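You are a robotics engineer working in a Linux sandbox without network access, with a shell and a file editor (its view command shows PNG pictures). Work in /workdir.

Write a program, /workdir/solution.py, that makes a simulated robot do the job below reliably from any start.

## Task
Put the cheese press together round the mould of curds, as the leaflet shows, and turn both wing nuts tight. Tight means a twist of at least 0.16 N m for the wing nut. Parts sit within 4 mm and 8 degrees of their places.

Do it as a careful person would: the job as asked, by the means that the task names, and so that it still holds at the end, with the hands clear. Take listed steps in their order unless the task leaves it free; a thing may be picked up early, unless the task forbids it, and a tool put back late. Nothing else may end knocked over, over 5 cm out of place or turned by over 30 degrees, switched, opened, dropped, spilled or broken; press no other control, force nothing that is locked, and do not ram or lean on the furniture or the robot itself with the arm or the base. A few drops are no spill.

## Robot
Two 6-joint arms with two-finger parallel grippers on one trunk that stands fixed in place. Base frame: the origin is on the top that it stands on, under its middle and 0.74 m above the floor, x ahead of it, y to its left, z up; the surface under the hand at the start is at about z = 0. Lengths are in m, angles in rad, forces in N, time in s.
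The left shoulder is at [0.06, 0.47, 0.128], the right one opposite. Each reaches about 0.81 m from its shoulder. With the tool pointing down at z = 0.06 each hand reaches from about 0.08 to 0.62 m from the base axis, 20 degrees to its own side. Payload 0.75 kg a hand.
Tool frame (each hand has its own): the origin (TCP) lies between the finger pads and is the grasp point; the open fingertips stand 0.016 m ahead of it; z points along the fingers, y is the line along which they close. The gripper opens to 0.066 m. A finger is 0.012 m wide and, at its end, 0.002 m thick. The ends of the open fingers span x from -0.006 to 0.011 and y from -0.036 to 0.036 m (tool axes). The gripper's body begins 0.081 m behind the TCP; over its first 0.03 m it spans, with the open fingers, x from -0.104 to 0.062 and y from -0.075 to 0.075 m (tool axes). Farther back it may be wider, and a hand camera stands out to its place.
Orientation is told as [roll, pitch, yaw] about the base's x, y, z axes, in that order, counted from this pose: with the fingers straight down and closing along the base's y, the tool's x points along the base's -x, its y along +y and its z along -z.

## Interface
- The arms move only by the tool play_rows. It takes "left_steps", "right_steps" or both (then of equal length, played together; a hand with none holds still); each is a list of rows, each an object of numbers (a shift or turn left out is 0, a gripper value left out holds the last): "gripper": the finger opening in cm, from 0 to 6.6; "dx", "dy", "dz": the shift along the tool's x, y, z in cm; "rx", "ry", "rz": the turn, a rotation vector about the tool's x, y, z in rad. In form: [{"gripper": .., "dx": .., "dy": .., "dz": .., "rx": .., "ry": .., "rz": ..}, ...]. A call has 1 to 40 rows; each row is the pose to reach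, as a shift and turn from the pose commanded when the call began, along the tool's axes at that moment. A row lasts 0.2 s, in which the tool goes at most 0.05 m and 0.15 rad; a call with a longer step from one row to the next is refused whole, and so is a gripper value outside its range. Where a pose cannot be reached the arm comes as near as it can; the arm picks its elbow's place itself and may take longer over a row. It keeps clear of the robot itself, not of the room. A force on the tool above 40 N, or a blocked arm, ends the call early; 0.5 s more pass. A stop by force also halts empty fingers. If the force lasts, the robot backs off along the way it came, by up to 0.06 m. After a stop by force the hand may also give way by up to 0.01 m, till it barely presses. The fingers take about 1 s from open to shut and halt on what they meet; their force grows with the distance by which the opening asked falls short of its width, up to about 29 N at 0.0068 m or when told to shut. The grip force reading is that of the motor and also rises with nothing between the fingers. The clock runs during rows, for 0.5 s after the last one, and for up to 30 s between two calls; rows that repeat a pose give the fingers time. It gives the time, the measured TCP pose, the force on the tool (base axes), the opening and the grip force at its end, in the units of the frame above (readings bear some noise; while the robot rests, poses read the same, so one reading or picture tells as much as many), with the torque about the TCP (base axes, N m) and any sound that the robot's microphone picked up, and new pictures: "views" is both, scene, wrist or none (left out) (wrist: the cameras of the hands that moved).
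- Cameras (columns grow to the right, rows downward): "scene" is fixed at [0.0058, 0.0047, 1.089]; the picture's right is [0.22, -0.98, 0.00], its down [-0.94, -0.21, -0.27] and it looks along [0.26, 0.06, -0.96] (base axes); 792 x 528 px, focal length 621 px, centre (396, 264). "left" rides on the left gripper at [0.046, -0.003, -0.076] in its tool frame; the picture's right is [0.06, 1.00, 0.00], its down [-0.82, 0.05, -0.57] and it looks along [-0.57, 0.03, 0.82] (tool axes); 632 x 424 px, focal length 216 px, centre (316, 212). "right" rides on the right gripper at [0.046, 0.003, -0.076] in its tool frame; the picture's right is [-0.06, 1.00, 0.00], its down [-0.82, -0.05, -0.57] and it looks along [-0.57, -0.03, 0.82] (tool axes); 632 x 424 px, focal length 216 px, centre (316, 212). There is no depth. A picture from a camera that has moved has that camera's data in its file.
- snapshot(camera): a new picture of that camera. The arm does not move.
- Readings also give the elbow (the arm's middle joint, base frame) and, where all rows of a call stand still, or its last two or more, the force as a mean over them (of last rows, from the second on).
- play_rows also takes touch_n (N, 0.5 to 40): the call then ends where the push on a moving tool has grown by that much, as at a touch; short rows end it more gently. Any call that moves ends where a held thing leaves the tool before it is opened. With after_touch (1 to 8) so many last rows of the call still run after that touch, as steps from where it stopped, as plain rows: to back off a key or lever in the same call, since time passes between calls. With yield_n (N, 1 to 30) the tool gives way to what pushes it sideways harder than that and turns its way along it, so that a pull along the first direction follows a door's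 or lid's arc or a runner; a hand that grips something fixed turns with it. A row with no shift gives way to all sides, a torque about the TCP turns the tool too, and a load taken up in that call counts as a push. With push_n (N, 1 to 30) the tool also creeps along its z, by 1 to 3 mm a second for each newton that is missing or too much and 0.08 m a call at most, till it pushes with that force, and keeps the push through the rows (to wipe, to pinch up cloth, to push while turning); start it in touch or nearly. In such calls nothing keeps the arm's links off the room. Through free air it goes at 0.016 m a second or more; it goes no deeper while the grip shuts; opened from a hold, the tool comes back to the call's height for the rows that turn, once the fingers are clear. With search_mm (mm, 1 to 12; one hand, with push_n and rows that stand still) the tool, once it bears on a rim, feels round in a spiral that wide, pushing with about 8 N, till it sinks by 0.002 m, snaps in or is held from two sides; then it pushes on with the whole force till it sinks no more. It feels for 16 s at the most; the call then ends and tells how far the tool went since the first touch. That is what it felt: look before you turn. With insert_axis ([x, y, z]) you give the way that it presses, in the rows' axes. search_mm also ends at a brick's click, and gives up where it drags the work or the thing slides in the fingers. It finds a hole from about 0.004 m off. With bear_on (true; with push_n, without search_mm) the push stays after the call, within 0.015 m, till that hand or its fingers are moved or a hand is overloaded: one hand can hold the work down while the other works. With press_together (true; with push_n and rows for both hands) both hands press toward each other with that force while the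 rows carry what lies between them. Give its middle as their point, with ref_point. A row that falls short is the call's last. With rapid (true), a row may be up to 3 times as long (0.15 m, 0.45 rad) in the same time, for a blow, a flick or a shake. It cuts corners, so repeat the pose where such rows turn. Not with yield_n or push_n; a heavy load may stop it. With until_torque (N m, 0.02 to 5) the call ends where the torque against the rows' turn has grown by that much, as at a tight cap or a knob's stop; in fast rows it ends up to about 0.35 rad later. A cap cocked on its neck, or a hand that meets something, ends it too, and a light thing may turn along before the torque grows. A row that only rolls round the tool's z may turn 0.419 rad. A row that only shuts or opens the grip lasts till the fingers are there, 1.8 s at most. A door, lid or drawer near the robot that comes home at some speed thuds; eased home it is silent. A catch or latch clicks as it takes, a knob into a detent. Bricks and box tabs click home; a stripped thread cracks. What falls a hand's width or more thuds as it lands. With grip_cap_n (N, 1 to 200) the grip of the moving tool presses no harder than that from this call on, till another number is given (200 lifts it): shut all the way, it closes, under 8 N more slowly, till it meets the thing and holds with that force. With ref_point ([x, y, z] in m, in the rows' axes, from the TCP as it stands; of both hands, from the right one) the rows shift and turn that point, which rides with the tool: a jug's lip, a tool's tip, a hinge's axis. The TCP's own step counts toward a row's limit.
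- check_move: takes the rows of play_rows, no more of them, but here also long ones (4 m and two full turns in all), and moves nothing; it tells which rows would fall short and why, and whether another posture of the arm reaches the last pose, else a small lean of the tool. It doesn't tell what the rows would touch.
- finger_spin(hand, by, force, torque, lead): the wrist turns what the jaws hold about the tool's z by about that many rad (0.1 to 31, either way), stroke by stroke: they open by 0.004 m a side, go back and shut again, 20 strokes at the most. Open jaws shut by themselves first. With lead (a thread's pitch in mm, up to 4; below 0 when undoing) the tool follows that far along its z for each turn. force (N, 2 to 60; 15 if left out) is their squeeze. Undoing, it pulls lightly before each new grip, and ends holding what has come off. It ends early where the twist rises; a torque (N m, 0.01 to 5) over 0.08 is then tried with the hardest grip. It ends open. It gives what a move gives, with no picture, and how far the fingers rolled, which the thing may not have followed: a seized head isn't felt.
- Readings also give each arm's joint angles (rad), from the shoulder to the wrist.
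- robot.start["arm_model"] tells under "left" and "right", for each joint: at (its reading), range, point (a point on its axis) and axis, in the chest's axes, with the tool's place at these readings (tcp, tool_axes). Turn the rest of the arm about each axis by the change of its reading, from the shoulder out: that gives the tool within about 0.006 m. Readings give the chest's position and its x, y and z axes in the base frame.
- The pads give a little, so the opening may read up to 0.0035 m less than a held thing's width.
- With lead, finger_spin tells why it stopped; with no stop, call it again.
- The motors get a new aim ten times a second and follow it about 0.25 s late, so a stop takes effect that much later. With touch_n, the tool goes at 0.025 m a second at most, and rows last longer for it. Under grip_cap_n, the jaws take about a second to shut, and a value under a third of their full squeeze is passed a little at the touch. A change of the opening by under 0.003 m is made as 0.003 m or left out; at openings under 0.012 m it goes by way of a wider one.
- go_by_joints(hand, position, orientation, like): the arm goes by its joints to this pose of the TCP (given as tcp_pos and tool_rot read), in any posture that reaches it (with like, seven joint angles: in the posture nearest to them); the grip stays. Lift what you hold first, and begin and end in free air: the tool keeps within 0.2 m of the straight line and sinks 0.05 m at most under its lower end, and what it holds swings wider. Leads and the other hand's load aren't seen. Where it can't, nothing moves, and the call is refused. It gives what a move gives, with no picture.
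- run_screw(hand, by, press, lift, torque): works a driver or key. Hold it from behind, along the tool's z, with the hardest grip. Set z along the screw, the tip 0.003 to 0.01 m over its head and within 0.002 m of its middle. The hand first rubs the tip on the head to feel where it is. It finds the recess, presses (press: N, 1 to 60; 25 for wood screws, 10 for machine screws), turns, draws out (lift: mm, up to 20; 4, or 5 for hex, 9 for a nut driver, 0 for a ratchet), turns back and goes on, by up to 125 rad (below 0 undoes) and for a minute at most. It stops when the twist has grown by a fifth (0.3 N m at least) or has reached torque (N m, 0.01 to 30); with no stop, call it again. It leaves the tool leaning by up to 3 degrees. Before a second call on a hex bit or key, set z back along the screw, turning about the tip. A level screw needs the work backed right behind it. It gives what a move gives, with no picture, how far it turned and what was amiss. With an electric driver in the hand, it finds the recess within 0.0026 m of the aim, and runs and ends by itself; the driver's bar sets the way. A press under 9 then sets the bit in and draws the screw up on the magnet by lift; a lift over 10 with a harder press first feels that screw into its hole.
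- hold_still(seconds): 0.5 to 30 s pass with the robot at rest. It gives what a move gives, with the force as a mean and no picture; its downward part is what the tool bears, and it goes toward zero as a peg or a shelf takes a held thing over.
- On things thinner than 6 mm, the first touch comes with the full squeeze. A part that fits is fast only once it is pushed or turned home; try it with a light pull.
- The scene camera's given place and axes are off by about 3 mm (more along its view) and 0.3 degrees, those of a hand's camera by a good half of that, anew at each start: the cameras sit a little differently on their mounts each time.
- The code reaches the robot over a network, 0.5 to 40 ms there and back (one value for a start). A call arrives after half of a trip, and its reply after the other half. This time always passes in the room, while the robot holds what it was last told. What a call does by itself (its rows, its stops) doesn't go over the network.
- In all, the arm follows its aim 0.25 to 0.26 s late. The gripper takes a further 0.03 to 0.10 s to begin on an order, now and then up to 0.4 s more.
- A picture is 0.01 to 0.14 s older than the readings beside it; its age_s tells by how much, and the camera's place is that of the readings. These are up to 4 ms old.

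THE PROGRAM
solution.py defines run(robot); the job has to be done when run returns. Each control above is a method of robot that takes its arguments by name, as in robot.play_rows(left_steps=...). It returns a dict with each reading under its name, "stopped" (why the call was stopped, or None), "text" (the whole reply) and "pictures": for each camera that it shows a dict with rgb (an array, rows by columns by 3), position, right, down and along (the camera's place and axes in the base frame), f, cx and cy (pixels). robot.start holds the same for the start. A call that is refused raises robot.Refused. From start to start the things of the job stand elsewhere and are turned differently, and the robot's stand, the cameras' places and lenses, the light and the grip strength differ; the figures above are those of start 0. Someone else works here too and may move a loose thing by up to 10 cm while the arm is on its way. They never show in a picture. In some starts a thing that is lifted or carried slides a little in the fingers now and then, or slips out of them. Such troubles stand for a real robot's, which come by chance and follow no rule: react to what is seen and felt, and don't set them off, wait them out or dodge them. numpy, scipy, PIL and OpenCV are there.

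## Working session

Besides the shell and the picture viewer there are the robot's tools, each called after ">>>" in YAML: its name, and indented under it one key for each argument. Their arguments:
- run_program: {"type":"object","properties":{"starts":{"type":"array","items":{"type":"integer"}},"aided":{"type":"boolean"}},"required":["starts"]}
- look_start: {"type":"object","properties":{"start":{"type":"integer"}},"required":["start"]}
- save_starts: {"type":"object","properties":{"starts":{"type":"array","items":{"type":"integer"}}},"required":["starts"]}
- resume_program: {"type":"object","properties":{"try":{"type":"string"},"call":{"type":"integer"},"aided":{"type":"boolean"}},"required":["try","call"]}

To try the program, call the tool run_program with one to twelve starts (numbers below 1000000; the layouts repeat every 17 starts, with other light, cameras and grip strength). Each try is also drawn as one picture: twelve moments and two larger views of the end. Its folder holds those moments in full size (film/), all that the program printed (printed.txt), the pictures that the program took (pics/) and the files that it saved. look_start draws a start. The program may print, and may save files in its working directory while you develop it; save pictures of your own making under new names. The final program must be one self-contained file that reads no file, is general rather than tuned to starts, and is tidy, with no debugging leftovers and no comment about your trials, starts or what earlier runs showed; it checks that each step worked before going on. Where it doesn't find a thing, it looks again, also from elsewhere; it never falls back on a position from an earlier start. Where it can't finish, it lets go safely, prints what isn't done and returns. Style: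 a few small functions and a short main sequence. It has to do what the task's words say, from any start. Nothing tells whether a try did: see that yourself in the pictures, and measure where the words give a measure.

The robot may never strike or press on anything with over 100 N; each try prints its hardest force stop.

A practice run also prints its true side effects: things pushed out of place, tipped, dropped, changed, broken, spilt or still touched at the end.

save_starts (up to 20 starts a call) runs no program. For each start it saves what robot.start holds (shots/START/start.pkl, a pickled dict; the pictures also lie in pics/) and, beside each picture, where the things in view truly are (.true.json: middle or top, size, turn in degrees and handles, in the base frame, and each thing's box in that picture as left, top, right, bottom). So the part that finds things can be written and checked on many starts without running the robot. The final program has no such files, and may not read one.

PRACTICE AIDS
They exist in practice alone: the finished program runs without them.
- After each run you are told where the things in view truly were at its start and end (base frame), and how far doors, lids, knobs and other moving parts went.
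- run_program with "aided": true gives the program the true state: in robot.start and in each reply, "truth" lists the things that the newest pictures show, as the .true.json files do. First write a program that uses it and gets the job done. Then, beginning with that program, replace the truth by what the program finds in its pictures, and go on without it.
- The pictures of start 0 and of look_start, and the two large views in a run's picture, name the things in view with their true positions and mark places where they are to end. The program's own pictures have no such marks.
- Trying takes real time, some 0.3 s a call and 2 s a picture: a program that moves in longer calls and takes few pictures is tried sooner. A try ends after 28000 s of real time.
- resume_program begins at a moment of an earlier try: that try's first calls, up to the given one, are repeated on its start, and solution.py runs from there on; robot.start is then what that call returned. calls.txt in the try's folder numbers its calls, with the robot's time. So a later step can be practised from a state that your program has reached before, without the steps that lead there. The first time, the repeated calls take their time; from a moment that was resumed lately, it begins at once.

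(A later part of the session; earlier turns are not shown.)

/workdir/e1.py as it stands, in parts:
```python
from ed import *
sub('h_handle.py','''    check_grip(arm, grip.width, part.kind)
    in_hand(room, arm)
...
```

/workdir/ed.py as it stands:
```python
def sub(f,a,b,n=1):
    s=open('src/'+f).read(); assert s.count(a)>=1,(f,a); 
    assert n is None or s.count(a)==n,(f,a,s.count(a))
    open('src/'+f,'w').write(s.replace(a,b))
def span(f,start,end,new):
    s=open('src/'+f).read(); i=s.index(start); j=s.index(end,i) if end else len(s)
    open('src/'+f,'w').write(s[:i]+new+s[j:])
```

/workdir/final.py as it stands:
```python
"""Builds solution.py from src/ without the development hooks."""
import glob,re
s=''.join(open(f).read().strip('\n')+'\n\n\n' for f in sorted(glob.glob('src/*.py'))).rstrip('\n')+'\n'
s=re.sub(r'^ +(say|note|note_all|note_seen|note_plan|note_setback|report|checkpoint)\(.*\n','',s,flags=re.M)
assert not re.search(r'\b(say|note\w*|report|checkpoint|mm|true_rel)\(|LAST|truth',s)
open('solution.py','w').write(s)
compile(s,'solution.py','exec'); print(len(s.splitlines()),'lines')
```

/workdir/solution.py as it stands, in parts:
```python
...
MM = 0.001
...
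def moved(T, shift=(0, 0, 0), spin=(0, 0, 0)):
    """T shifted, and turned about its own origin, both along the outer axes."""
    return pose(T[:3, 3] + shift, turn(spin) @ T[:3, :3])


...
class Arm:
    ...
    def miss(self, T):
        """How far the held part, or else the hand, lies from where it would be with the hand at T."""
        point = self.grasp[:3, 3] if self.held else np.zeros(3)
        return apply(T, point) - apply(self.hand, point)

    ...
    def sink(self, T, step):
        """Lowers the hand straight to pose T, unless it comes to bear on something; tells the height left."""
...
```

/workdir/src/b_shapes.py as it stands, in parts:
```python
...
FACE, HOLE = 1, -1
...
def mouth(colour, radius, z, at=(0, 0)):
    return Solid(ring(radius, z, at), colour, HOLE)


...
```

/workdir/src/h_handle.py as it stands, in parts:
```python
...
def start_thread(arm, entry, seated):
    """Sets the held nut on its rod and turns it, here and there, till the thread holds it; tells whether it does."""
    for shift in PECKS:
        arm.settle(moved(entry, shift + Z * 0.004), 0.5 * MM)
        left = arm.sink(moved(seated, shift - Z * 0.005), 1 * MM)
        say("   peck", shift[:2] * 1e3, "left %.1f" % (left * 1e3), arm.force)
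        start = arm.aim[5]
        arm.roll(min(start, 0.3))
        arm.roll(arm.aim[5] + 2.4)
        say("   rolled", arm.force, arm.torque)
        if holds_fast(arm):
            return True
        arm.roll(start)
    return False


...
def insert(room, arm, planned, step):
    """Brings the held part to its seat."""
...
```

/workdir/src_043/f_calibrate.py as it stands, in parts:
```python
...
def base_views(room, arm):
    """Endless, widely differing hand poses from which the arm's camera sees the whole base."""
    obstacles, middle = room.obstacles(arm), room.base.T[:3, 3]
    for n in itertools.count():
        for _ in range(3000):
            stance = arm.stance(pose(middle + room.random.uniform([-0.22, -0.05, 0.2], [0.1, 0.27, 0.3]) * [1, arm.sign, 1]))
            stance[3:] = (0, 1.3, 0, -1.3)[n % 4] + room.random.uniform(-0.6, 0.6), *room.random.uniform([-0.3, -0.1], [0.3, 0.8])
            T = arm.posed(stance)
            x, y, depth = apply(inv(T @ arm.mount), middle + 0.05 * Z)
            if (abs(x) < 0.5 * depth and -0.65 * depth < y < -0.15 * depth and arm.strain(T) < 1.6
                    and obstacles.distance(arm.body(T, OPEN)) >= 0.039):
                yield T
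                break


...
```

```bash
cd /workdir && python - <<'P'
import sys; sys.path.insert(0,'/workdir')
from ed import *
sub('h_handle.py','''        left = arm.sink(moved(seated, shift - Z * 0.005), 1 * MM)
        say("   peck", shift[:2] * 1e3, "left %.1f" % (left * 1e3), arm.force)
''','''        arm.sink(moved(seated, shift - Z * 0.005), 1 * MM)
        say("   peck", shift[:2] * 1e3, "left %.1f" % (5 - arm.miss(seated)[2] * 1e3), arm.force)
''')
sub('f_calibrate.py','"""Endless, widely differing','"""Widely differing')
sub('f_calibrate.py','for n in itertools.count():','for n in range(100):')
P
python final.py && awk 'length>130' solution.py; grep -n "#" solution.py | grep -v "# -----"; tail -75 solution.py; cp solution.py clean_048.py; cp -r src src_048
```

```text
2036 lines
            box("wood", (-12.7, 12.7), (-4.7, 4.7), (20,), HOLE), mouth("wood", 4.7, 20, (88, 0)), mouth("wood", 4.7, 20, (-88, 0))],
94:# Colours as log(red / green) and log(blue / green) relative to the table, with their spreads.
389:                # A whole outline may show a little too wide or too narrow; that tells nothing of its distance.
457:# What calibration finds for an arm, and how far each is expected to lie from its usual value:
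458:# joint offsets, sag of three joints, shift and tilt of the arm's foot, shift and turn of the camera.
496:    # kinematics
585:    # readings and pictures
615:    # calibration
627:    # moves
972:# Each part's main colour and the height at which it shows (mm); the gauge is known by its holder.
981:# The ways in which a part may rest on the table, if not just upright.
1251:OWN_ROOM = 0.117  # the robot may refuse to bring a hand nearer than this to the axis of its arm's foot
1267:        self.beyond = 3 * MM if low < 1 else 0  # fingertips that have to reach the table feel for it
1285:# The grips with which each part is fitted.  A nut is held by its hub, on the wrist's axis, so that it can be turned.
1298:# More grips, for standing up or shifting a part that lies on its side.
1709:TIGHT = 0.27  # N m over the wrist's friction: the 0.16 N m asked for, and a margin for the reading's scatter
1908:# The leaflet's order: each part, what guides it, where it sits on the base (x, z) and the height from which it is guided (mm).
        look_round(room)
        parts = find(room, kind)
        if room.begun and missing(room, kind):
            check_seat(room, *room.begun)
        elif parts:
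            fetch(room, parts, steps)
        else:
            raise Setback("no %s can be found" % kind)
    raise Setback("the %s does not get to its place" % kind)


def start_nuts(room):
    """Starts both nuts on their rods, for which a hand has to be able to stand upright over each."""
    slide_press(room, out_of_reach, 0.02)
    fit_parts(room, STEPS[-1])


def get_ready(room):
    """Lifts both hands out of the way and finds where their cameras sit."""
    for arm in room.arms:
        arm.nudge(Z * 0.05)
        arm.reset(arm.posed(PARKED))
        arm.find_mount([arm.lens, arm.picture()])


def make_safe(room):
    """Draws the hands back from whatever they were doing, and puts down a loose part that is still held."""
    readings = room.robot.hold_still(seconds=1)
    for arm in sorted(room.arms, key=lambda arm: arm.held is not None):
        part = arm.held
        arm.take(readings)
        over_press = part and norm((part.T - room.base.T)[:2, 3]) < 0.11
        if part and arm.gap > SHUT and not (part.kind == "nut" and over_press and holds_fast(arm)):
            arm.nudge(Z * max(ROD_TOP + 0.03 - part.T[2, 3] if over_press else 0, 0.02))
            arm.reset(arm.hand)
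            put_aside(room, arm)
            room.begun = None
        elif norm(arm.hand[:3, 3] - arm.posed(PARKED)[:3, 3]) > 0.03:
            room.parts, arm.held = [p for p in room.parts if p is not part], None
            arm.set_gap(min(OPEN, arm.gap + 0.014))
            arm.nudge(Z * 0.015 - 0.03 * arm.hand[:3, 2])
            arm.reset(arm.hand)


def clear_off(room):
    make_safe(room)
    for arm in room.arms:
        room.park(arm)


def persist(room, action, *arguments):
    """Tries an action till it works, eight times at most; tells whether it did."""
    for attempt in range(8):
        try:
            if attempt:
                make_safe(room)
            action(room, *arguments)
            return True
        except (Setback, room.robot.Refused, ValueError) as setback:
            print("Setback:", setback)
    return False


JOBS = [("clear the view", get_ready), ("find the base", survey), ("find the parts", take_stock),
        *(("fit the %s%s" % (steps[0].kind, "s" * (len(steps) - 1)), fit_parts, steps) for steps in STEPS[:-1]),
        ("start the wing nuts", start_nuts), ("centre the mould", centre_mould), ("tighten the wing nuts", tighten),
        ("leave the press where it stood", slide_press, out_of_place, 0.037)]


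def run(robot):
    room = Room(robot)
    left = list(itertools.dropwhile(lambda job: persist(room, *job[1:]), JOBS))
    if not persist(room, clear_off):
        left.append(("take the hands clear", clear_off))
    print("Not done: " + ", ".join(job[0] for job in left) if left else "The press is put together and both wing nuts are tight.")
```

```bash
cd /workdir && python - <<'P'
import sys; sys.path.insert(0,'/workdir')
from ed import *
sub('b_shapes.py','''(20,), HOLE), mouth("wood", 4.7, 20, (88, 0)), mouth("wood", 4.7, 20, (-88, 0))],''','''(20,), HOLE), *(mouth("wood", 4.7, 20, (x, 0)) for x in (88, -88))],''')
P
python final.py && python -c "import solution" && cp solution.py clean_048.py; rm -r src_048; cp -r src src_048
```

```text
2036 lines
```

>>> run_program:
  starts: [51,52,53,54,56,57,58,59,60,61,63,66]

```text
start 51: the program ran to its end; ended at 3351 s after 1973 calls; force stops 0; side effects: none; picture: runs/048_start51/film.png
truly, at the start (base frame, m): cheese press base middle [0.403, 0.064, 0.1], turned -2.0 degrees; drip tray middle [0.453, 0.24, 0.007], turned -72.0 degrees; draining dish middle [0.222, 0.278, 0.011], turned -42.0 degrees; curd mould middle [0.354, -0.346, 0.035], turned 22.0 degrees; wooden follower middle [0.465, -0.198, 0.015], turned -154.0 degrees; pusher block middle [0.073, -0.169, 0.017], turned 125.0 degrees; pressure bar middle [0.213, -0.013, 0.01], turned -100.0 degrees; pressure gauge middle [0.405, 0.375, 0.036], turned -90.0 degrees; press spring middle [0.336, 0.482, 0.015], turned -72.0 degrees; brass collar middle [0.28, 0.445, 0.004], turned -169.0 degrees; press spring middle [0.414, -0.068, 0.015], turned 82.0 degrees; brass collar middle [0.08, -0.07, 0.004], turned -104.0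 degrees; wing nut middle [0.115, 0.049, 0.008], turned -165.0 degrees; wing nut middle [0.217, -0.264, 0.008], turned -19.0 degrees; leaflet middle [0.684, -0.017, 0.133], turned -90.0 degrees
truly, at the end (base frame, m): cheese press base middle [0.387, 0.059, 0.1], turned -5.0 degrees; drip tray middle [0.388, 0.058, 0.037], turned -42.0 degrees; draining dish middle [0.388, 0.059, 0.044], turned 43.0 degrees; curd mould middle [0.388, 0.059, 0.073], turned -26.0 degrees; wooden follower middle [0.387, 0.059, 0.101], turned -154.0 degrees; pusher block middle [0.388, 0.059, 0.115], turned 163.0 degrees; pressure bar middle [0.387, 0.059, 0.142], turned -5.0 degrees; pressure gauge middle [0.386, 0.059, 0.166], turned 175.0 degrees; press spring middle [0.474, 0.052, 0.167], turned -36.0 degrees; brass collar middle [0.299, 0.066, 0.186], turned -125.0 degrees; press spring middle [0.299, 0.066, 0.167], turned 44.0 degrees; brass collar middle [0.474, 0.052, 0.186], turned -1.0 degrees; wing nut middle [0.3, 0.066, 0.202], turned -63.0 degrees; wing nut middle [0.475, 0.052, 0.202], turned -20.0 degrees
Setback: the follower does not lie as it did
Setback: the follower does not lie as it did
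Setback: there is no clear way for the right arm
Setback: there is no clear way for the right arm
Setback: there is no clear way for the right arm
Setback: there is no clear way for the right arm
The press is put together and both wing nuts are tight.

start 52: the program ran to its end; ended at 3194 s after 1835 calls; force stops 0; side effects: none; picture: runs/048_start52/film.png
truly, at the start (base frame, m): cheese press base middle [0.486, -0.084, 0.1], turned 79.0 degrees; drip tray middle [0.457, 0.138, 0.007], turned 91.0 degrees; draining dish middle [0.276, 0.071, 0.011], turned -29.0 degrees; curd mould middle [0.284, -0.281, 0.035], turned -124.0 degrees; wooden follower middle [0.484, -0.296, 0.015], turned -120.0 degrees; pusher block middle [0.144, -0.302, 0.017], turned -39.0 degrees; pressure bar middle [0.229, -0.139, 0.01], turned -20.0 degrees; press spring middle [0.573, 0.28, 0.015], turned 46.0 degrees; brass collar middle [0.212, 0.283, 0.004], turned 25.0 degrees; press spring middle [0.466, -0.459, 0.015], turned -92.0 degrees; brass collar middle [0.276, -0.396, 0.004], turned 17.0 degrees; wing nut middle [0.297, 0.212, 0.008], turned -168.0 degrees; wing nut middle [0.364, -0.391, 0.008], turned 64.0 degrees; leaflet middle [0.694, -0.07, 0.133], turned -90.0 degrees
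truly, at the end (base frame, m): cheese press base middle [0.465, -0.082, 0.1], turned 76.0 degrees; drip tray middle [0.465, -0.083, 0.037], turned 18.0 degrees; draining dish middle [0.465, -0.082, 0.044], turned -57.0 degrees; curd mould middle [0.465, -0.082, 0.073], turned -62.0 degrees; wooden follower middle [0.465, -0.081, 0.101], turned -89.0 degrees; pusher block middle [0.466, -0.081, 0.115], turned 8.0 degrees; pressure bar middle [0.464, -0.082, 0.142], turned 76.0 degrees; pressure gauge middle [0.464, -0.082, 0.166], turned -103.0 degrees; press spring middle [0.485, 0.003, 0.167], turned 73.0 degrees; brass collar middle [0.485, 0.003, 0.186], turned 133.0 degrees; press spring middle [0.443, -0.168, 0.167], turned 5.0 degrees; brass collar middle [0.443, -0.168, 0.186], turned 137.0 degrees; wing nut middle [0.486, 0.003, 0.202], turned -179.0 degrees; wing nut middle [0.444, -0.168, 0.202], turned -2.0 degrees
Setback: the tray does not show where it was put
The press is put together and both wing nuts are tight.

start 53: the program ran to its end; ended at 3852 s after 3097 calls; force stops 0; side effects: none; picture: runs/048_start53/film.png
truly, at the start (base frame, m): cheese press base middle [0.311, -0.083, 0.1], turned -89.0 degrees; drip tray middle [0.375, 0.164, 0.007], turned -90.0 degrees; draining dish middle [0.202, 0.143, 0.011], turned -75.0 degrees; curd mould middle [0.114, -0.304, 0.035], turned -169.0 degrees; wooden follower middle [0.271, -0.285, 0.015], turned -60.0 degrees; pusher block middle [0.458, -0.126, 0.017], turned -49.0 degrees; pressure bar middle [0.179, -0.066, 0.01], turned 78.0 degrees; pressure gauge middle [0.355, 0.275, 0.036], turned -90.0 degrees; press spring middle [0.418, 0.034, 0.015], turned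 34.0 degrees; brass collar middle [0.214, 0.339, 0.004], turned -116.0 degrees; press spring middle [0.411, -0.255, 0.015], turned 88.0 degrees; brass collar middle [0.4, -0.388, 0.004], turned 93.0 degrees; wing nut middle [0.481, 0.003, 0.008], turned -138.0 degrees; wing nut middle [0.241, -0.435, 0.008], turned -110.0 degrees; leaflet middle [0.625, -0.062, 0.133], turned -91.0 degrees
truly, at the end (base frame, m): cheese press base middle [0.312, -0.082, 0.1], turned -89.0 degrees; drip tray middle [0.312, -0.081, 0.037], turned -132.0 degrees; draining dish middle [0.314, -0.079, 0.044], turned -110.0 degrees; curd mould middle [0.315, -0.079, 0.073], turned -96.0 degrees; wooden follower middle [0.316, -0.079, 0.101], turned -50.0 degrees; pusher block middle [0.413, -0.145, 0.017], turned 137.0 degrees; pressure bar middle [0.179, -0.066, 0.01], turned 78.0 degrees; pressure gauge middle [0.355, 0.275, 0.036], turned -90.0 degrees; press spring middle [0.418, 0.034, 0.015], turned 34.0 degrees; brass collar middle [0.214, 0.339, 0.004], turned -116.0 degrees; press spring middle [0.411, -0.255, 0.015], turned 88.0 degrees; brass collar middle [0.4, -0.388, 0.004], turned 93.0 degrees; wing nut middle [0.481, 0.003, 0.008], turned -138.0 degrees; wing nut middle [0.241, -0.435, 0.008], turned -110.0 degrees; dairy towel middle [0.63, -0.47, 0.008], turned -82.0 degrees
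Setback: the right arm was stopped in row 6 (right hand): the held thing left the tool; the commanded pose is now the measured one
Setback: the right arm was stopped in row 5 (right hand): the held thing left the tool; the commanded pose is now the measured one
Setback: the block does not go in
Setback: the block does not go in
Setback: the block does not go in
Setback: the block does not go in
Setback: the block does not go in
Setback: the block does not go in
Not done: fit the block, fit the bar, fit the gauge, fit the springs, fit the collars, start the wing nuts, centre the mould, tighten the wing nuts, leave the press where it stood

start 54: the program ran to its end; ended at 3202 s after 1882 calls; force stops 0; side effects: none; picture: runs/048_start54/film.png
truly, at the start (base frame, m): cheese press base middle [0.312, 0.038, 0.1], turned -179.0 degrees; drip tray middle [0.396, 0.199, 0.007], turned -98.0 degrees; draining dish middle [0.127, 0.29, 0.011], turned 20.0 degrees; curd mould middle [0.305, -0.336, 0.035], turned -154.0 degrees; wooden follower middle [0.467, -0.117, 0.015], turned 119.0 degrees; pusher block middle [0.006, -0.275, 0.017], turned -96.0 degrees; pressure bar middle [0.12, -0.053, 0.01], turned -99.0 degrees; pressure gauge middle [0.355, 0.325, 0.036], turned -90.0 degrees; press spring middle [0.292, 0.246, 0.015], turned 165.0 degrees; brass collar middle [0.088, 0.155, 0.004], turned 104.0 degrees; press spring middle [0.092, -0.286, 0.015], turned 3.0 degrees; brass collar middle [0.25, -0.088, 0.004], turned -62.0 degrees; wing nut middle [0.306, 0.4, 0.008], turned -176.0 degrees; wing nut middle [0.441, -0.283, 0.008], turned -44.0 degrees; leaflet middle [0.644, -0.02, 0.133], turned -90.0 degrees
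truly, at the end (base frame, m): cheese press base middle [0.314, 0.044, 0.1], turned -178.0 degrees; drip tray middle [0.314, 0.045, 0.037], turned -36.0 degrees; draining dish middle [0.314, 0.044, 0.044], turned 160.0 degrees; curd mould middle [0.314, 0.044, 0.073], turned 159.0 degrees; wooden follower middle [0.315, 0.044, 0.101], turned 109.0 degrees; pusher block middle [0.314, 0.044, 0.115], turned 57.0 degrees; pressure bar middle [0.314, 0.044, 0.142], turned 2.0 degrees; pressure gauge middle [0.314, 0.044, 0.166], turned -178.0 degrees; press spring middle [0.402, 0.047, 0.167], turned -132.0 degrees; brass collar middle [0.402, 0.047, 0.186], turned -145.0 degrees; press spring middle [0.226, 0.04, 0.167], turned -128.0 degrees; brass collar middle [0.226, 0.04, 0.186], turned -96.0 degrees; wing nut middle [0.226, 0.041, 0.202], turned -88.0 degrees; wing nut middle [0.402, 0.048, 0.202], turned -90.0 degrees; dairy towel middle [0.63, -0.42, 0.008], turned -82.0 degrees
Setback: there is no clear way for the left arm
The press is put together and both wing nuts are tight.

start 56: the program ran to its end; ended at 69 s after 69 calls; force stops 0; side effects: none; picture: runs/048_start56/film.png
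truly, at the start (base frame, m): cheese press base middle [0.268, 0.017, 0.1], turned -90.0 degrees; drip tray middle [0.551, 0.378, 0.007], turned 179.0 degrees; draining dish middle [0.169, 0.317, 0.011], turned 104.0 degrees; curd mould middle [0.282, -0.239, 0.035], turned 174.0 degrees; wooden follower middle [0.451, 0.049, 0.015], turned 95.0 degrees; pusher block middle [0.409, -0.203, 0.017], turned -161.0 degrees; pressure bar middle [0.114, 0.094, 0.01], turned 108.0 degrees; pressure gauge middle [0.355, 0.375, 0.036], turned -90.0 degrees; press spring middle [0.321, 0.202, 0.015], turned -83.0 degrees; brass collar middle [0.467, 0.137, 0.004], turned 171.0 degrees; press spring middle [0.025, -0.14, 0.015], turned -132.0 degrees; brass collar middle [0.123, -0.157, 0.004], turned -57.0 degrees; wing nut middle [0.378, 0.18, 0.008], turned -155.0 degrees; wing nut middle [0.212, -0.33, 0.008], turned 28.0 degrees; leaflet middle [0.636, -0.008, 0.133], turned -93.0 degrees
truly, at the end (base frame, m): cheese press base middle [0.268, 0.017, 0.1], turned -90.0 degrees; drip tray middle [0.551, 0.378, 0.007], turned 179.0 degrees; draining dish middle [0.169, 0.317, 0.011], turned 104.0 degrees; curd mould middle [0.282, -0.239, 0.035], turned 174.0 degrees; wooden follower middle [0.451, 0.049, 0.015], turned 95.0 degrees; pusher block middle [0.409, -0.203, 0.017], turned -161.0 degrees; pressure bar middle [0.114, 0.094, 0.01], turned 108.0 degrees; pressure gauge middle [0.355, 0.375, 0.036], turned -90.0 degrees; press spring middle [0.321, 0.202, 0.015], turned -83.0 degrees; brass collar middle [0.467, 0.137, 0.004], turned 171.0 degrees; press spring middle [0.025, -0.14, 0.015], turned -132.0 degrees; brass collar middle [0.123, -0.157, 0.004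], turned -57.0 degrees; wing nut middle [0.378, 0.18, 0.008], turned -155.0 degrees; wing nut middle [0.212, -0.33, 0.008], turned 28.0 degrees; leaflet middle [0.636, -0.008, 0.133], turned -93.0 degrees
Setback: the right arm was at the end of its reach
Setback: the right arm was at the end of its reach
Setback: the right arm was at the end of its reach
Setback: the right arm was at the end of its reach
Setback: the right arm was at the end of its reach
Setback: the right arm was at the end of its reach
Setback: the right arm was at the end of its reach
Setback: the right arm was at the end of its reach
Setback: the right arm was at the end of its reach
Setback: the right arm was at the end of its reach
Setback: the right arm was at the end of its reach
Setback: the right arm was at the end of its reach
Setback: the right arm was at the end of its reach
Setback: the right arm was at the end of its reach
Setback: the right arm was at the end of its reach
Setback: the right arm was at the end of its reach
Not done: clear the view, find the base, find the parts, fit the tray, fit the dish, fit the mould, fit the follower, fit the block, fit the bar, fit the gauge, fit the springs, fit the collars, start the wing nuts, centre the mould, tighten the wing nuts, leave the press where it stood, take the hands clear

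start 57: the program ran to its end; ended at 3733 s after 2341 calls; force stops 0; side effects: none; picture: runs/048_start57/film.png
truly, at the start (base frame, m): cheese press base middle [0.405, -0.042, 0.1], turned -3.0 degrees; drip tray middle [0.446, 0.144, 0.007], turned -52.0 degrees; draining dish middle [0.22, 0.145, 0.011], turned -2.0 degrees; curd mould middle [0.337, -0.2, 0.035], turned -89.0 degrees; wooden follower middle [0.427, -0.446, 0.015], turned 134.0 degrees; pusher block middle [0.051, -0.217, 0.017], turned 46.0 degrees; pressure bar middle [0.215, -0.07, 0.01], turned -90.0 degrees; pressure gauge middle [0.405, 0.275, 0.036], turned -90.0 degrees; press spring middle [0.543, 0.334, 0.015], turned -22.0 degrees; brass collar middle [0.205, 0.316, 0.004], turned -131.0 degrees; press spring middle [0.449, -0.242, 0.015], turned 157.0 degrees; brass collar middle [0.121, -0.151, 0.004], turned -29.0 degrees; wing nut middle [0.012, 0.128, 0.008], turned 139.0 degrees; wing nut middle [0.258, 0.016, 0.008], turned 104.0 degrees; leaflet middle [0.678, -0.068, 0.133], turned -88.0 degrees
truly, at the end (base frame, m): cheese press base middle [0.382, -0.051, 0.1], turned 4.0 degrees; drip tray middle [0.382, -0.052, 0.037], turned -19.0 degrees; draining dish middle [0.381, -0.05, 0.044], turned 109.0 degrees; curd mould middle [0.381, -0.051, 0.073], turned -129.0 degrees; wooden follower middle [0.382, -0.051, 0.101], turned 155.0 degrees; pusher block middle [0.382, -0.051, 0.115], turned -85.0 degrees; pressure bar middle [0.382, -0.051, 0.142], turned -177.0 degrees; pressure gauge middle [0.382, -0.052, 0.166], turned -176.0 degrees; press spring middle [0.294, -0.057, 0.167], turned -32.0 degrees; brass collar middle [0.294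, -0.057, 0.186], turned -37.0 degrees; press spring middle [0.47, -0.047, 0.167], turned 106.0 degrees; brass collar middle [0.47, -0.046, 0.186], turned -146.0 degrees; wing nut middle [0.294, -0.057, 0.202], turned -67.0 degrees; wing nut middle [0.469, -0.046, 0.202], turned 94.0 degrees
Setback: the spring does not go in
Setback: the nut does not lie as it did
Setback: the nut is not in the fingers as it should be
Setback: the nut is not in the fingers as it should be
The press is put together and both wing nuts are tight.

start 58: the program ran to its end; ended at 2959 s after 1738 calls; force stops 0; side effects: none; picture: runs/048_start58/film.png
truly, at the start (base frame, m): cheese press base middle [0.346, -0.06, 0.1], turned -92.0 degrees; drip tray middle [0.462, 0.14, 0.007], turned 84.0 degrees; draining dish middle [0.284, 0.168, 0.011], turned -72.0 degrees; curd mould middle [0.509, -0.079, 0.035], turned -53.0 degrees; wooden follower middle [0.277, -0.515, 0.015], turned -51.0 degrees; pusher block middle [0.399, -0.347, 0.017], turned -29.0 degrees; pressure bar middle [0.161, -0.158, 0.01], turned 51.0 degrees; pressure gauge middle [0.405, 0.275, 0.036], turned -90.0 degrees; press spring middle [0.145, 0.298, 0.015], turned -56.0 degrees; brass collar middle [0.149, 0.159, 0.004], turned 143.0 degrees; press spring middle [0.335, -0.229, 0.015], turned -109.0 degrees; brass collar middle [0.216, -0.31, 0.004], turned 177.0 degrees; wing nut middle [0.536, 0.264, 0.008], turned -31.0 degrees; wing nut middle [0.295, -0.393, 0.008], turned 125.0 degrees; leaflet middle [0.695, -0.062, 0.133], turned -90.0 degrees
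truly, at the end (base frame, m): cheese press base middle [0.351, -0.036, 0.1], turned -88.0 degrees; drip tray middle [0.35, -0.037, 0.037], turned 69.0 degrees; draining dish middle [0.351, -0.037, 0.044], turned -115.0 degrees; curd mould middle [0.351, -0.036, 0.073], turned -36.0 degrees; wooden follower middle [0.351, -0.036, 0.101], turned 13.0 degrees; pusher block middle [0.351, -0.037, 0.115], turned 15.0 degrees; pressure bar middle [0.351, -0.036, 0.142], turned 92.0 degrees; pressure gauge middle [0.351, -0.036, 0.166], turned -88.0 degrees; press spring middle [0.348, 0.052, 0.167], turned 171.0 degrees; brass collar middle [0.348, 0.052, 0.186], turned 85.0 degrees; press spring middle [0.353, -0.124, 0.167], turned 172.0 degrees; brass collar middle [0.353, -0.124, 0.186], turned 177.0 degrees; wing nut middle [0.348, 0.052, 0.202], turned -53.0 degrees; wing nut middle [0.353, -0.124, 0.202], turned -125.0 degrees
The press is put together and both wing nuts are tight.

start 59: the program ran to its end; ended at 3008 s after 1777 calls; force stops 0; side effects: none; picture: runs/048_start59/film.png
truly, at the start (base frame, m): cheese press base middle [0.326, -0.056, 0.1], turned 171.0 degrees; drip tray middle [0.449, 0.131, 0.007], turned -104.0 degrees; draining dish middle [0.282, 0.133, 0.011], turned -72.0 degrees; curd mould middle [0.281, -0.317, 0.035], turned -81.0 degrees; wooden follower middle [0.428, -0.238, 0.015], turned 2.0 degrees; pusher block middle [0.08, -0.286, 0.017], turned 102.0 degrees; pressure bar middle [0.162, -0.074, 0.01], turned -90.0 degrees; pressure gauge middle [0.355, 0.275, 0.036], turned -90.0 degrees; press spring middle [0.089, 0.231, 0.015], turned -39.0 degrees; brass collar middle [0.1, 0.275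, 0.004], turned -11.0 degrees; press spring middle [0.372, -0.468, 0.015], turned 125.0 degrees; brass collar middle [0.084, -0.04, 0.004], turned -153.0 degrees; wing nut middle [0.174, 0.113, 0.008], turned 139.0 degrees; wing nut middle [0.187, -0.42, 0.008], turned 12.0 degrees; leaflet middle [0.644, -0.071, 0.133], turned -89.0 degrees
truly, at the end (base frame, m): cheese press base middle [0.311, -0.058, 0.1], turned 166.0 degrees; drip tray middle [0.311, -0.058, 0.037], turned -103.0 degrees; draining dish middle [0.312, -0.057, 0.044], turned -1.0 degrees; curd mould middle [0.312, -0.057, 0.073], turned -160.0 degrees; wooden follower middle [0.312, -0.057, 0.101], turned -1.0 degrees; pusher block middle [0.311, -0.057, 0.115], turned 55.0 degrees; pressure bar middle [0.312, -0.058, 0.142], turned 166.0 degrees; pressure gauge middle [0.311, -0.058, 0.166], turned 166.0 degrees; press spring middle [0.226, -0.037, 0.167], turned 65.0 degrees; brass collar middle [0.226, -0.037, 0.186], turned 116.0 degrees; press spring middle [0.397, -0.079, 0.167], turned -118.0 degrees; brass collar middle [0.396, -0.079, 0.186], turned 112.0 degrees; wing nut middle [0.226, -0.037, 0.202], turned -107.0 degrees; wing nut middle [0.397, -0.079, 0.202], turned -122.0 degrees; dairy towel middle [0.63, -0.47, 0.008], turned -82.0 degrees
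Setback: the collar does not lie as it did
The press is put together and both wing nuts are tight.

start 60: the program ran to its end; ended at 3005 s after 1863 calls; force stops 0; side effects: none; picture: runs/048_start60/film.png
truly, at the start (base frame, m): cheese press base middle [0.436, -0.061, 0.1], turned 12.0 degrees; drip tray middle [0.384, 0.138, 0.007], turned 45.0 degrees; draining dish middle [0.149, 0.072, 0.011], turned -69.0 degrees; curd mould middle [0.076, -0.185, 0.035], turned 90.0 degrees; wooden follower middle [0.498, -0.26, 0.015], turned 162.0 degrees; pusher block middle [0.323, -0.512, 0.017], turned 144.0 degrees; pressure bar middle [0.263, -0.162, 0.01], turned -95.0 degrees; pressure gauge middle [0.405, 0.275, 0.036], turned -90.0 degrees; press spring middle [0.185, 0.296, 0.015], turned -139.0 degrees; brass collar middle [0.298, 0.364, 0.004], turned 84.0 degrees; press spring middle [0.385, -0.311, 0.015], turned 90.0 degrees; brass collar middle [0.247, -0.374, 0.004], turned -123.0 degrees; wing nut middle [0.449, 0.294, 0.008], turned -122.0 degrees; wing nut middle [0.181, -0.335, 0.008], turned 17.0 degrees; leaflet middle [0.689, -0.103, 0.133], turned -88.0 degrees
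truly, at the end (base frame, m): cheese press base middle [0.417, -0.061, 0.1], turned 0.0 degrees; drip tray middle [0.417, -0.061, 0.037], turned 134.0 degrees; draining dish middle [0.417, -0.06, 0.044], turned -127.0 degrees; curd mould middle [0.416, -0.06, 0.073], turned -59.0 degrees; wooden follower middle [0.416, -0.06, 0.101], turned 154.0 degrees; pusher block middle [0.416, -0.06, 0.115], turned -116.0 degrees; pressure bar middle [0.416, -0.061, 0.142], turned 180.0 degrees; pressure gauge middle [0.416, -0.06, 0.166], turned 180.0 degrees; press spring middle [0.504, -0.061, 0.167], turned 114.0 degrees; brass collar middle [0.328, -0.061, 0.186], turned 132.0 degrees; press spring middle [0.328, -0.061, 0.167], turned 113.0 degrees; brass collar middle [0.504, -0.061, 0.186], turned 0.0 degrees; wing nut middle [0.505, -0.061, 0.202], turned -150.0 degrees; wing nut middle [0.329, -0.061, 0.202], turned 51.0 degrees
Setback: the mould does not lie as it did
The press is put together and both wing nuts are tight.

start 61: the program ran to its end; ended at 2897 s after 1722 calls; force stops 0; side effects: none; picture: runs/048_start61/film.png
truly, at the start (base frame, m): cheese press base middle [0.392, 0.048, 0.1], turned -4.0 degrees; drip tray middle [0.438, 0.239, 0.007], turned 7.0 degrees; draining dish middle [0.244, 0.268, 0.011], turned -84.0 degrees; curd mould middle [0.34, -0.224, 0.035], turned 151.0 degrees; wooden follower middle [0.491, -0.192, 0.015], turned -114.0 degrees; pusher block middle [0.469, -0.383, 0.017], turned -162.0 degrees; pressure bar middle [0.195, 0.027, 0.01], turned -86.0 degrees; pressure gauge middle [0.405, 0.375, 0.036], turned -90.0 degrees; press spring middle [0.277, 0.368, 0.015], turned 50.0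 degrees; brass collar middle [0.471, 0.432, 0.004], turned 80.0 degrees; press spring middle [0.385, -0.119, 0.015], turned 14.0 degrees; brass collar middle [0.171, -0.377, 0.004], turned 8.0 degrees; wing nut middle [0.086, 0.246, 0.008], turned -106.0 degrees; wing nut middle [0.092, -0.225, 0.008], turned -100.0 degrees; leaflet middle [0.67, 0.046, 0.133], turned -90.0 degrees
truly, at the end (base frame, m): cheese press base middle [0.369, 0.059, 0.1], turned -12.0 degrees; drip tray middle [0.37, 0.058, 0.037], turned 13.0 degrees; draining dish middle [0.37, 0.059, 0.044], turned -3.0 degrees; curd mould middle [0.369, 0.059, 0.073], turned 94.0 degrees; wooden follower middle [0.369, 0.059, 0.101], turned -124.0 degrees; pusher block middle [0.369, 0.06, 0.115], turned -23.0 degrees; pressure bar middle [0.368, 0.059, 0.142], turned -12.0 degrees; pressure gauge middle [0.368, 0.059, 0.166], turned 169.0 degrees; press spring middle [0.454, 0.04, 0.167], turned -84.0 degrees; brass collar middle [0.454, 0.04, 0.186], turned 107.0 degrees; press spring middle [0.282, 0.078, 0.167], turned -29.0 degrees; brass collar middle [0.282, 0.078, 0.186], turned -102.0 degrees; wing nut middle [0.283, 0.077, 0.202], turned -22.0 degrees; wing nut middle [0.455, 0.04, 0.202], turned -41.0 degrees
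The press is put together and both wing nuts are tight.

start 63: the program ran to its end; ended at 3250 s after 1920 calls; force stops 0; side effects: none; picture: runs/048_start63/film.png
truly, at the start (base frame, m): cheese press base middle [0.415, 0.076, 0.1], turned 175.0 degrees; drip tray middle [0.461, 0.294, 0.007], turned 41.0 degrees; draining dish middle [0.288, 0.29, 0.011], turned -86.0 degrees; curd mould middle [0.211, -0.146, 0.035], turned -2.0 degrees; wooden follower middle [0.429, -0.089, 0.015], turned 19.0 degrees; pusher block middle [0.422, -0.354, 0.017], turned -40.0 degrees; pressure bar middle [0.202, 0.09, 0.01], turned 73.0 degrees; pressure gauge middle [0.405, 0.425, 0.036], turned -90.0 degrees; press spring middle [0.199, 0.304, 0.015], turned 99.0 degrees; brass collar middle [0.264, 0.445, 0.004], turned -142.0 degrees; press spring middle [0.073, -0.135, 0.015], turned -155.0 degrees; brass collar middle [0.074, 0.028, 0.004], turned -8.0 degrees; wing nut middle [0.434, 0.546, 0.008], turned 28.0 degrees; wing nut middle [0.152, -0.274, 0.008], turned -59.0 degrees; dairy towel middle [0.68, -0.32, 0.008], turned -82.0 degrees; garden cabbage middle [0.67, -0.78, 0.068], turned -90.0 degrees
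truly, at the end (base frame, m): cheese press base middle [0.383, 0.075, 0.1], turned -176.0 degrees; drip tray middle [0.384, 0.074, 0.037], turned 70.0 degrees; draining dish middle [0.384, 0.075, 0.044], turned 6.0 degrees; curd mould middle [0.383, 0.076, 0.073], turned 4.0 degrees; wooden follower middle [0.382, 0.076, 0.101], turned 15.0 degrees; pusher block middle [0.382, 0.077, 0.115], turned -32.0 degrees; pressure bar middle [0.382, 0.075, 0.142], turned -176.0 degrees; pressure gauge middle [0.382, 0.076, 0.166], turned 3.0 degrees; press spring middle [0.294, 0.07, 0.167], turned 7.0 degrees; brass collar middle [0.294, 0.07, 0.186], turned 61.0 degrees; press spring middle [0.47, 0.081, 0.167], turned -50.0 degrees; brass collar middle [0.47, 0.081, 0.186], turned 122.0 degrees; wing nut middle [0.471, 0.08, 0.202], turned 145.0 degrees; wing nut middle [0.295, 0.069, 0.202], turned -56.0 degrees
Setback: the bar does not lie as it did
Setback: the right arm was stopped in row 4 (right hand): the held thing left the tool; the commanded pose is now the measured one
The press is put together and both wing nuts are tight.

start 66: the program ran to its end; ended at 2917 s after 1736 calls; force stops 0; side effects: none; picture: runs/048_start66/film.png
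truly, at the start (base frame, m): cheese press base middle [0.379, 0.015, 0.1], turned -95.0 degrees; drip tray middle [0.548, 0.365, 0.007], turned 155.0 degrees; draining dish middle [0.245, 0.245, 0.011], turned 2.0 degrees; curd mould middle [0.262, -0.25, 0.035], turned -100.0 degrees; wooden follower middle [0.418, -0.179, 0.015], turned -81.0 degrees; pusher block middle [0.383, -0.298, 0.017], turned -168.0 degrees; pressure bar middle [0.168, 0.002, 0.01], turned 107.0 degrees; pressure gauge middle [0.405, 0.375, 0.036], turned -90.0 degrees; press spring middle [0.332, 0.432, 0.015], turned 24.0 degrees; brass collar middle [0.363, 0.195, 0.004], turned -82.0 degrees; press spring middle [0.069, -0.132, 0.015], turned -52.0 degrees; brass collar middle [0.486, -0.391, 0.004], turned -27.0 degrees; wing nut middle [0.499, 0.181, 0.008], turned 160.0 degrees; wing nut middle [0.076, -0.072, 0.008], turned 63.0 degrees; leaflet middle [0.658, 0.027, 0.133], turned -91.0 degrees
truly, at the end (base frame, m): cheese press base middle [0.375, 0.009, 0.1], turned -95.0 degrees; drip tray middle [0.376, 0.008, 0.037], turned -178.0 degrees; draining dish middle [0.376, 0.008, 0.044], turned -80.0 degrees; curd mould middle [0.376, 0.009, 0.073], turned -30.0 degrees; wooden follower middle [0.377, 0.009, 0.101], turned -90.0 degrees; pusher block middle [0.377, 0.01, 0.115], turned -145.0 degrees; pressure bar middle [0.375, 0.009, 0.142], turned 85.0 degrees; pressure gauge middle [0.376, 0.009, 0.166], turned -95.0 degrees; press spring middle [0.383, 0.097, 0.167], turned -100.0 degrees; brass collar middle [0.383, 0.096, 0.186], turned -112.0 degrees; press spring middle [0.367, -0.079, 0.167], turned -163.0 degrees; brass collar middle [0.367, -0.078, 0.186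], turned 25.0 degrees; wing nut middle [0.384, 0.096, 0.202], turned -86.0 degrees; wing nut middle [0.367, -0.079, 0.202], turned -149.0 degrees
The press is put together and both wing nuts are tight.
```

```bash
cd /workdir; ls runs/048_start56 runs/048_start56/pics; head -12 runs/048_start56/calls.txt | cut -c1-400; ls runs/048_start53/pics | wc -l; grep -n -i "stopped\|hold_still" runs/048_start53/calls.txt | cut -c1-200 | head -20
```

```text
runs/048_start56:
calls.txt
film
film.png
pics
printed.txt
solution.py

runs/048_start56/pics:
000_left.json
000_left.png
000_right.json
000_right.png
000_scene.json
000_scene.png
003_left.json
003_left.png
014_left.json
014_left.png
1 2.0 s play_rows
2 3.7 s go_by_joints
3 3.7 s snapshot
4 5.6 s play_rows
5 7.1 s hold_still
6 7.8 s play_rows
7 8.7 s play_rows
8 10.4 s play_rows
9 11.2 s go_by_joints
10 13.1 s play_rows
11 14.1 s go_by_joints
12 14.1 s snapshot
422
358:358 799.4 s hold_still
387:387 844.7 s hold_still
832:832 1332.7 s hold_still
1280:1280 1850.0 s hold_still
1711:1711 2332.4 s hold_still
2144:2144 2800.3 s hold_still
2625:2625 3290.7 s hold_still
3072:3072 3805.8 s hold_still
```

>>> save_starts:
  starts: [56]

```text
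shots/56: start.pkl, pics/000_scene.true.json, pics/000_right.true.json, pics/000_left.true.json
```

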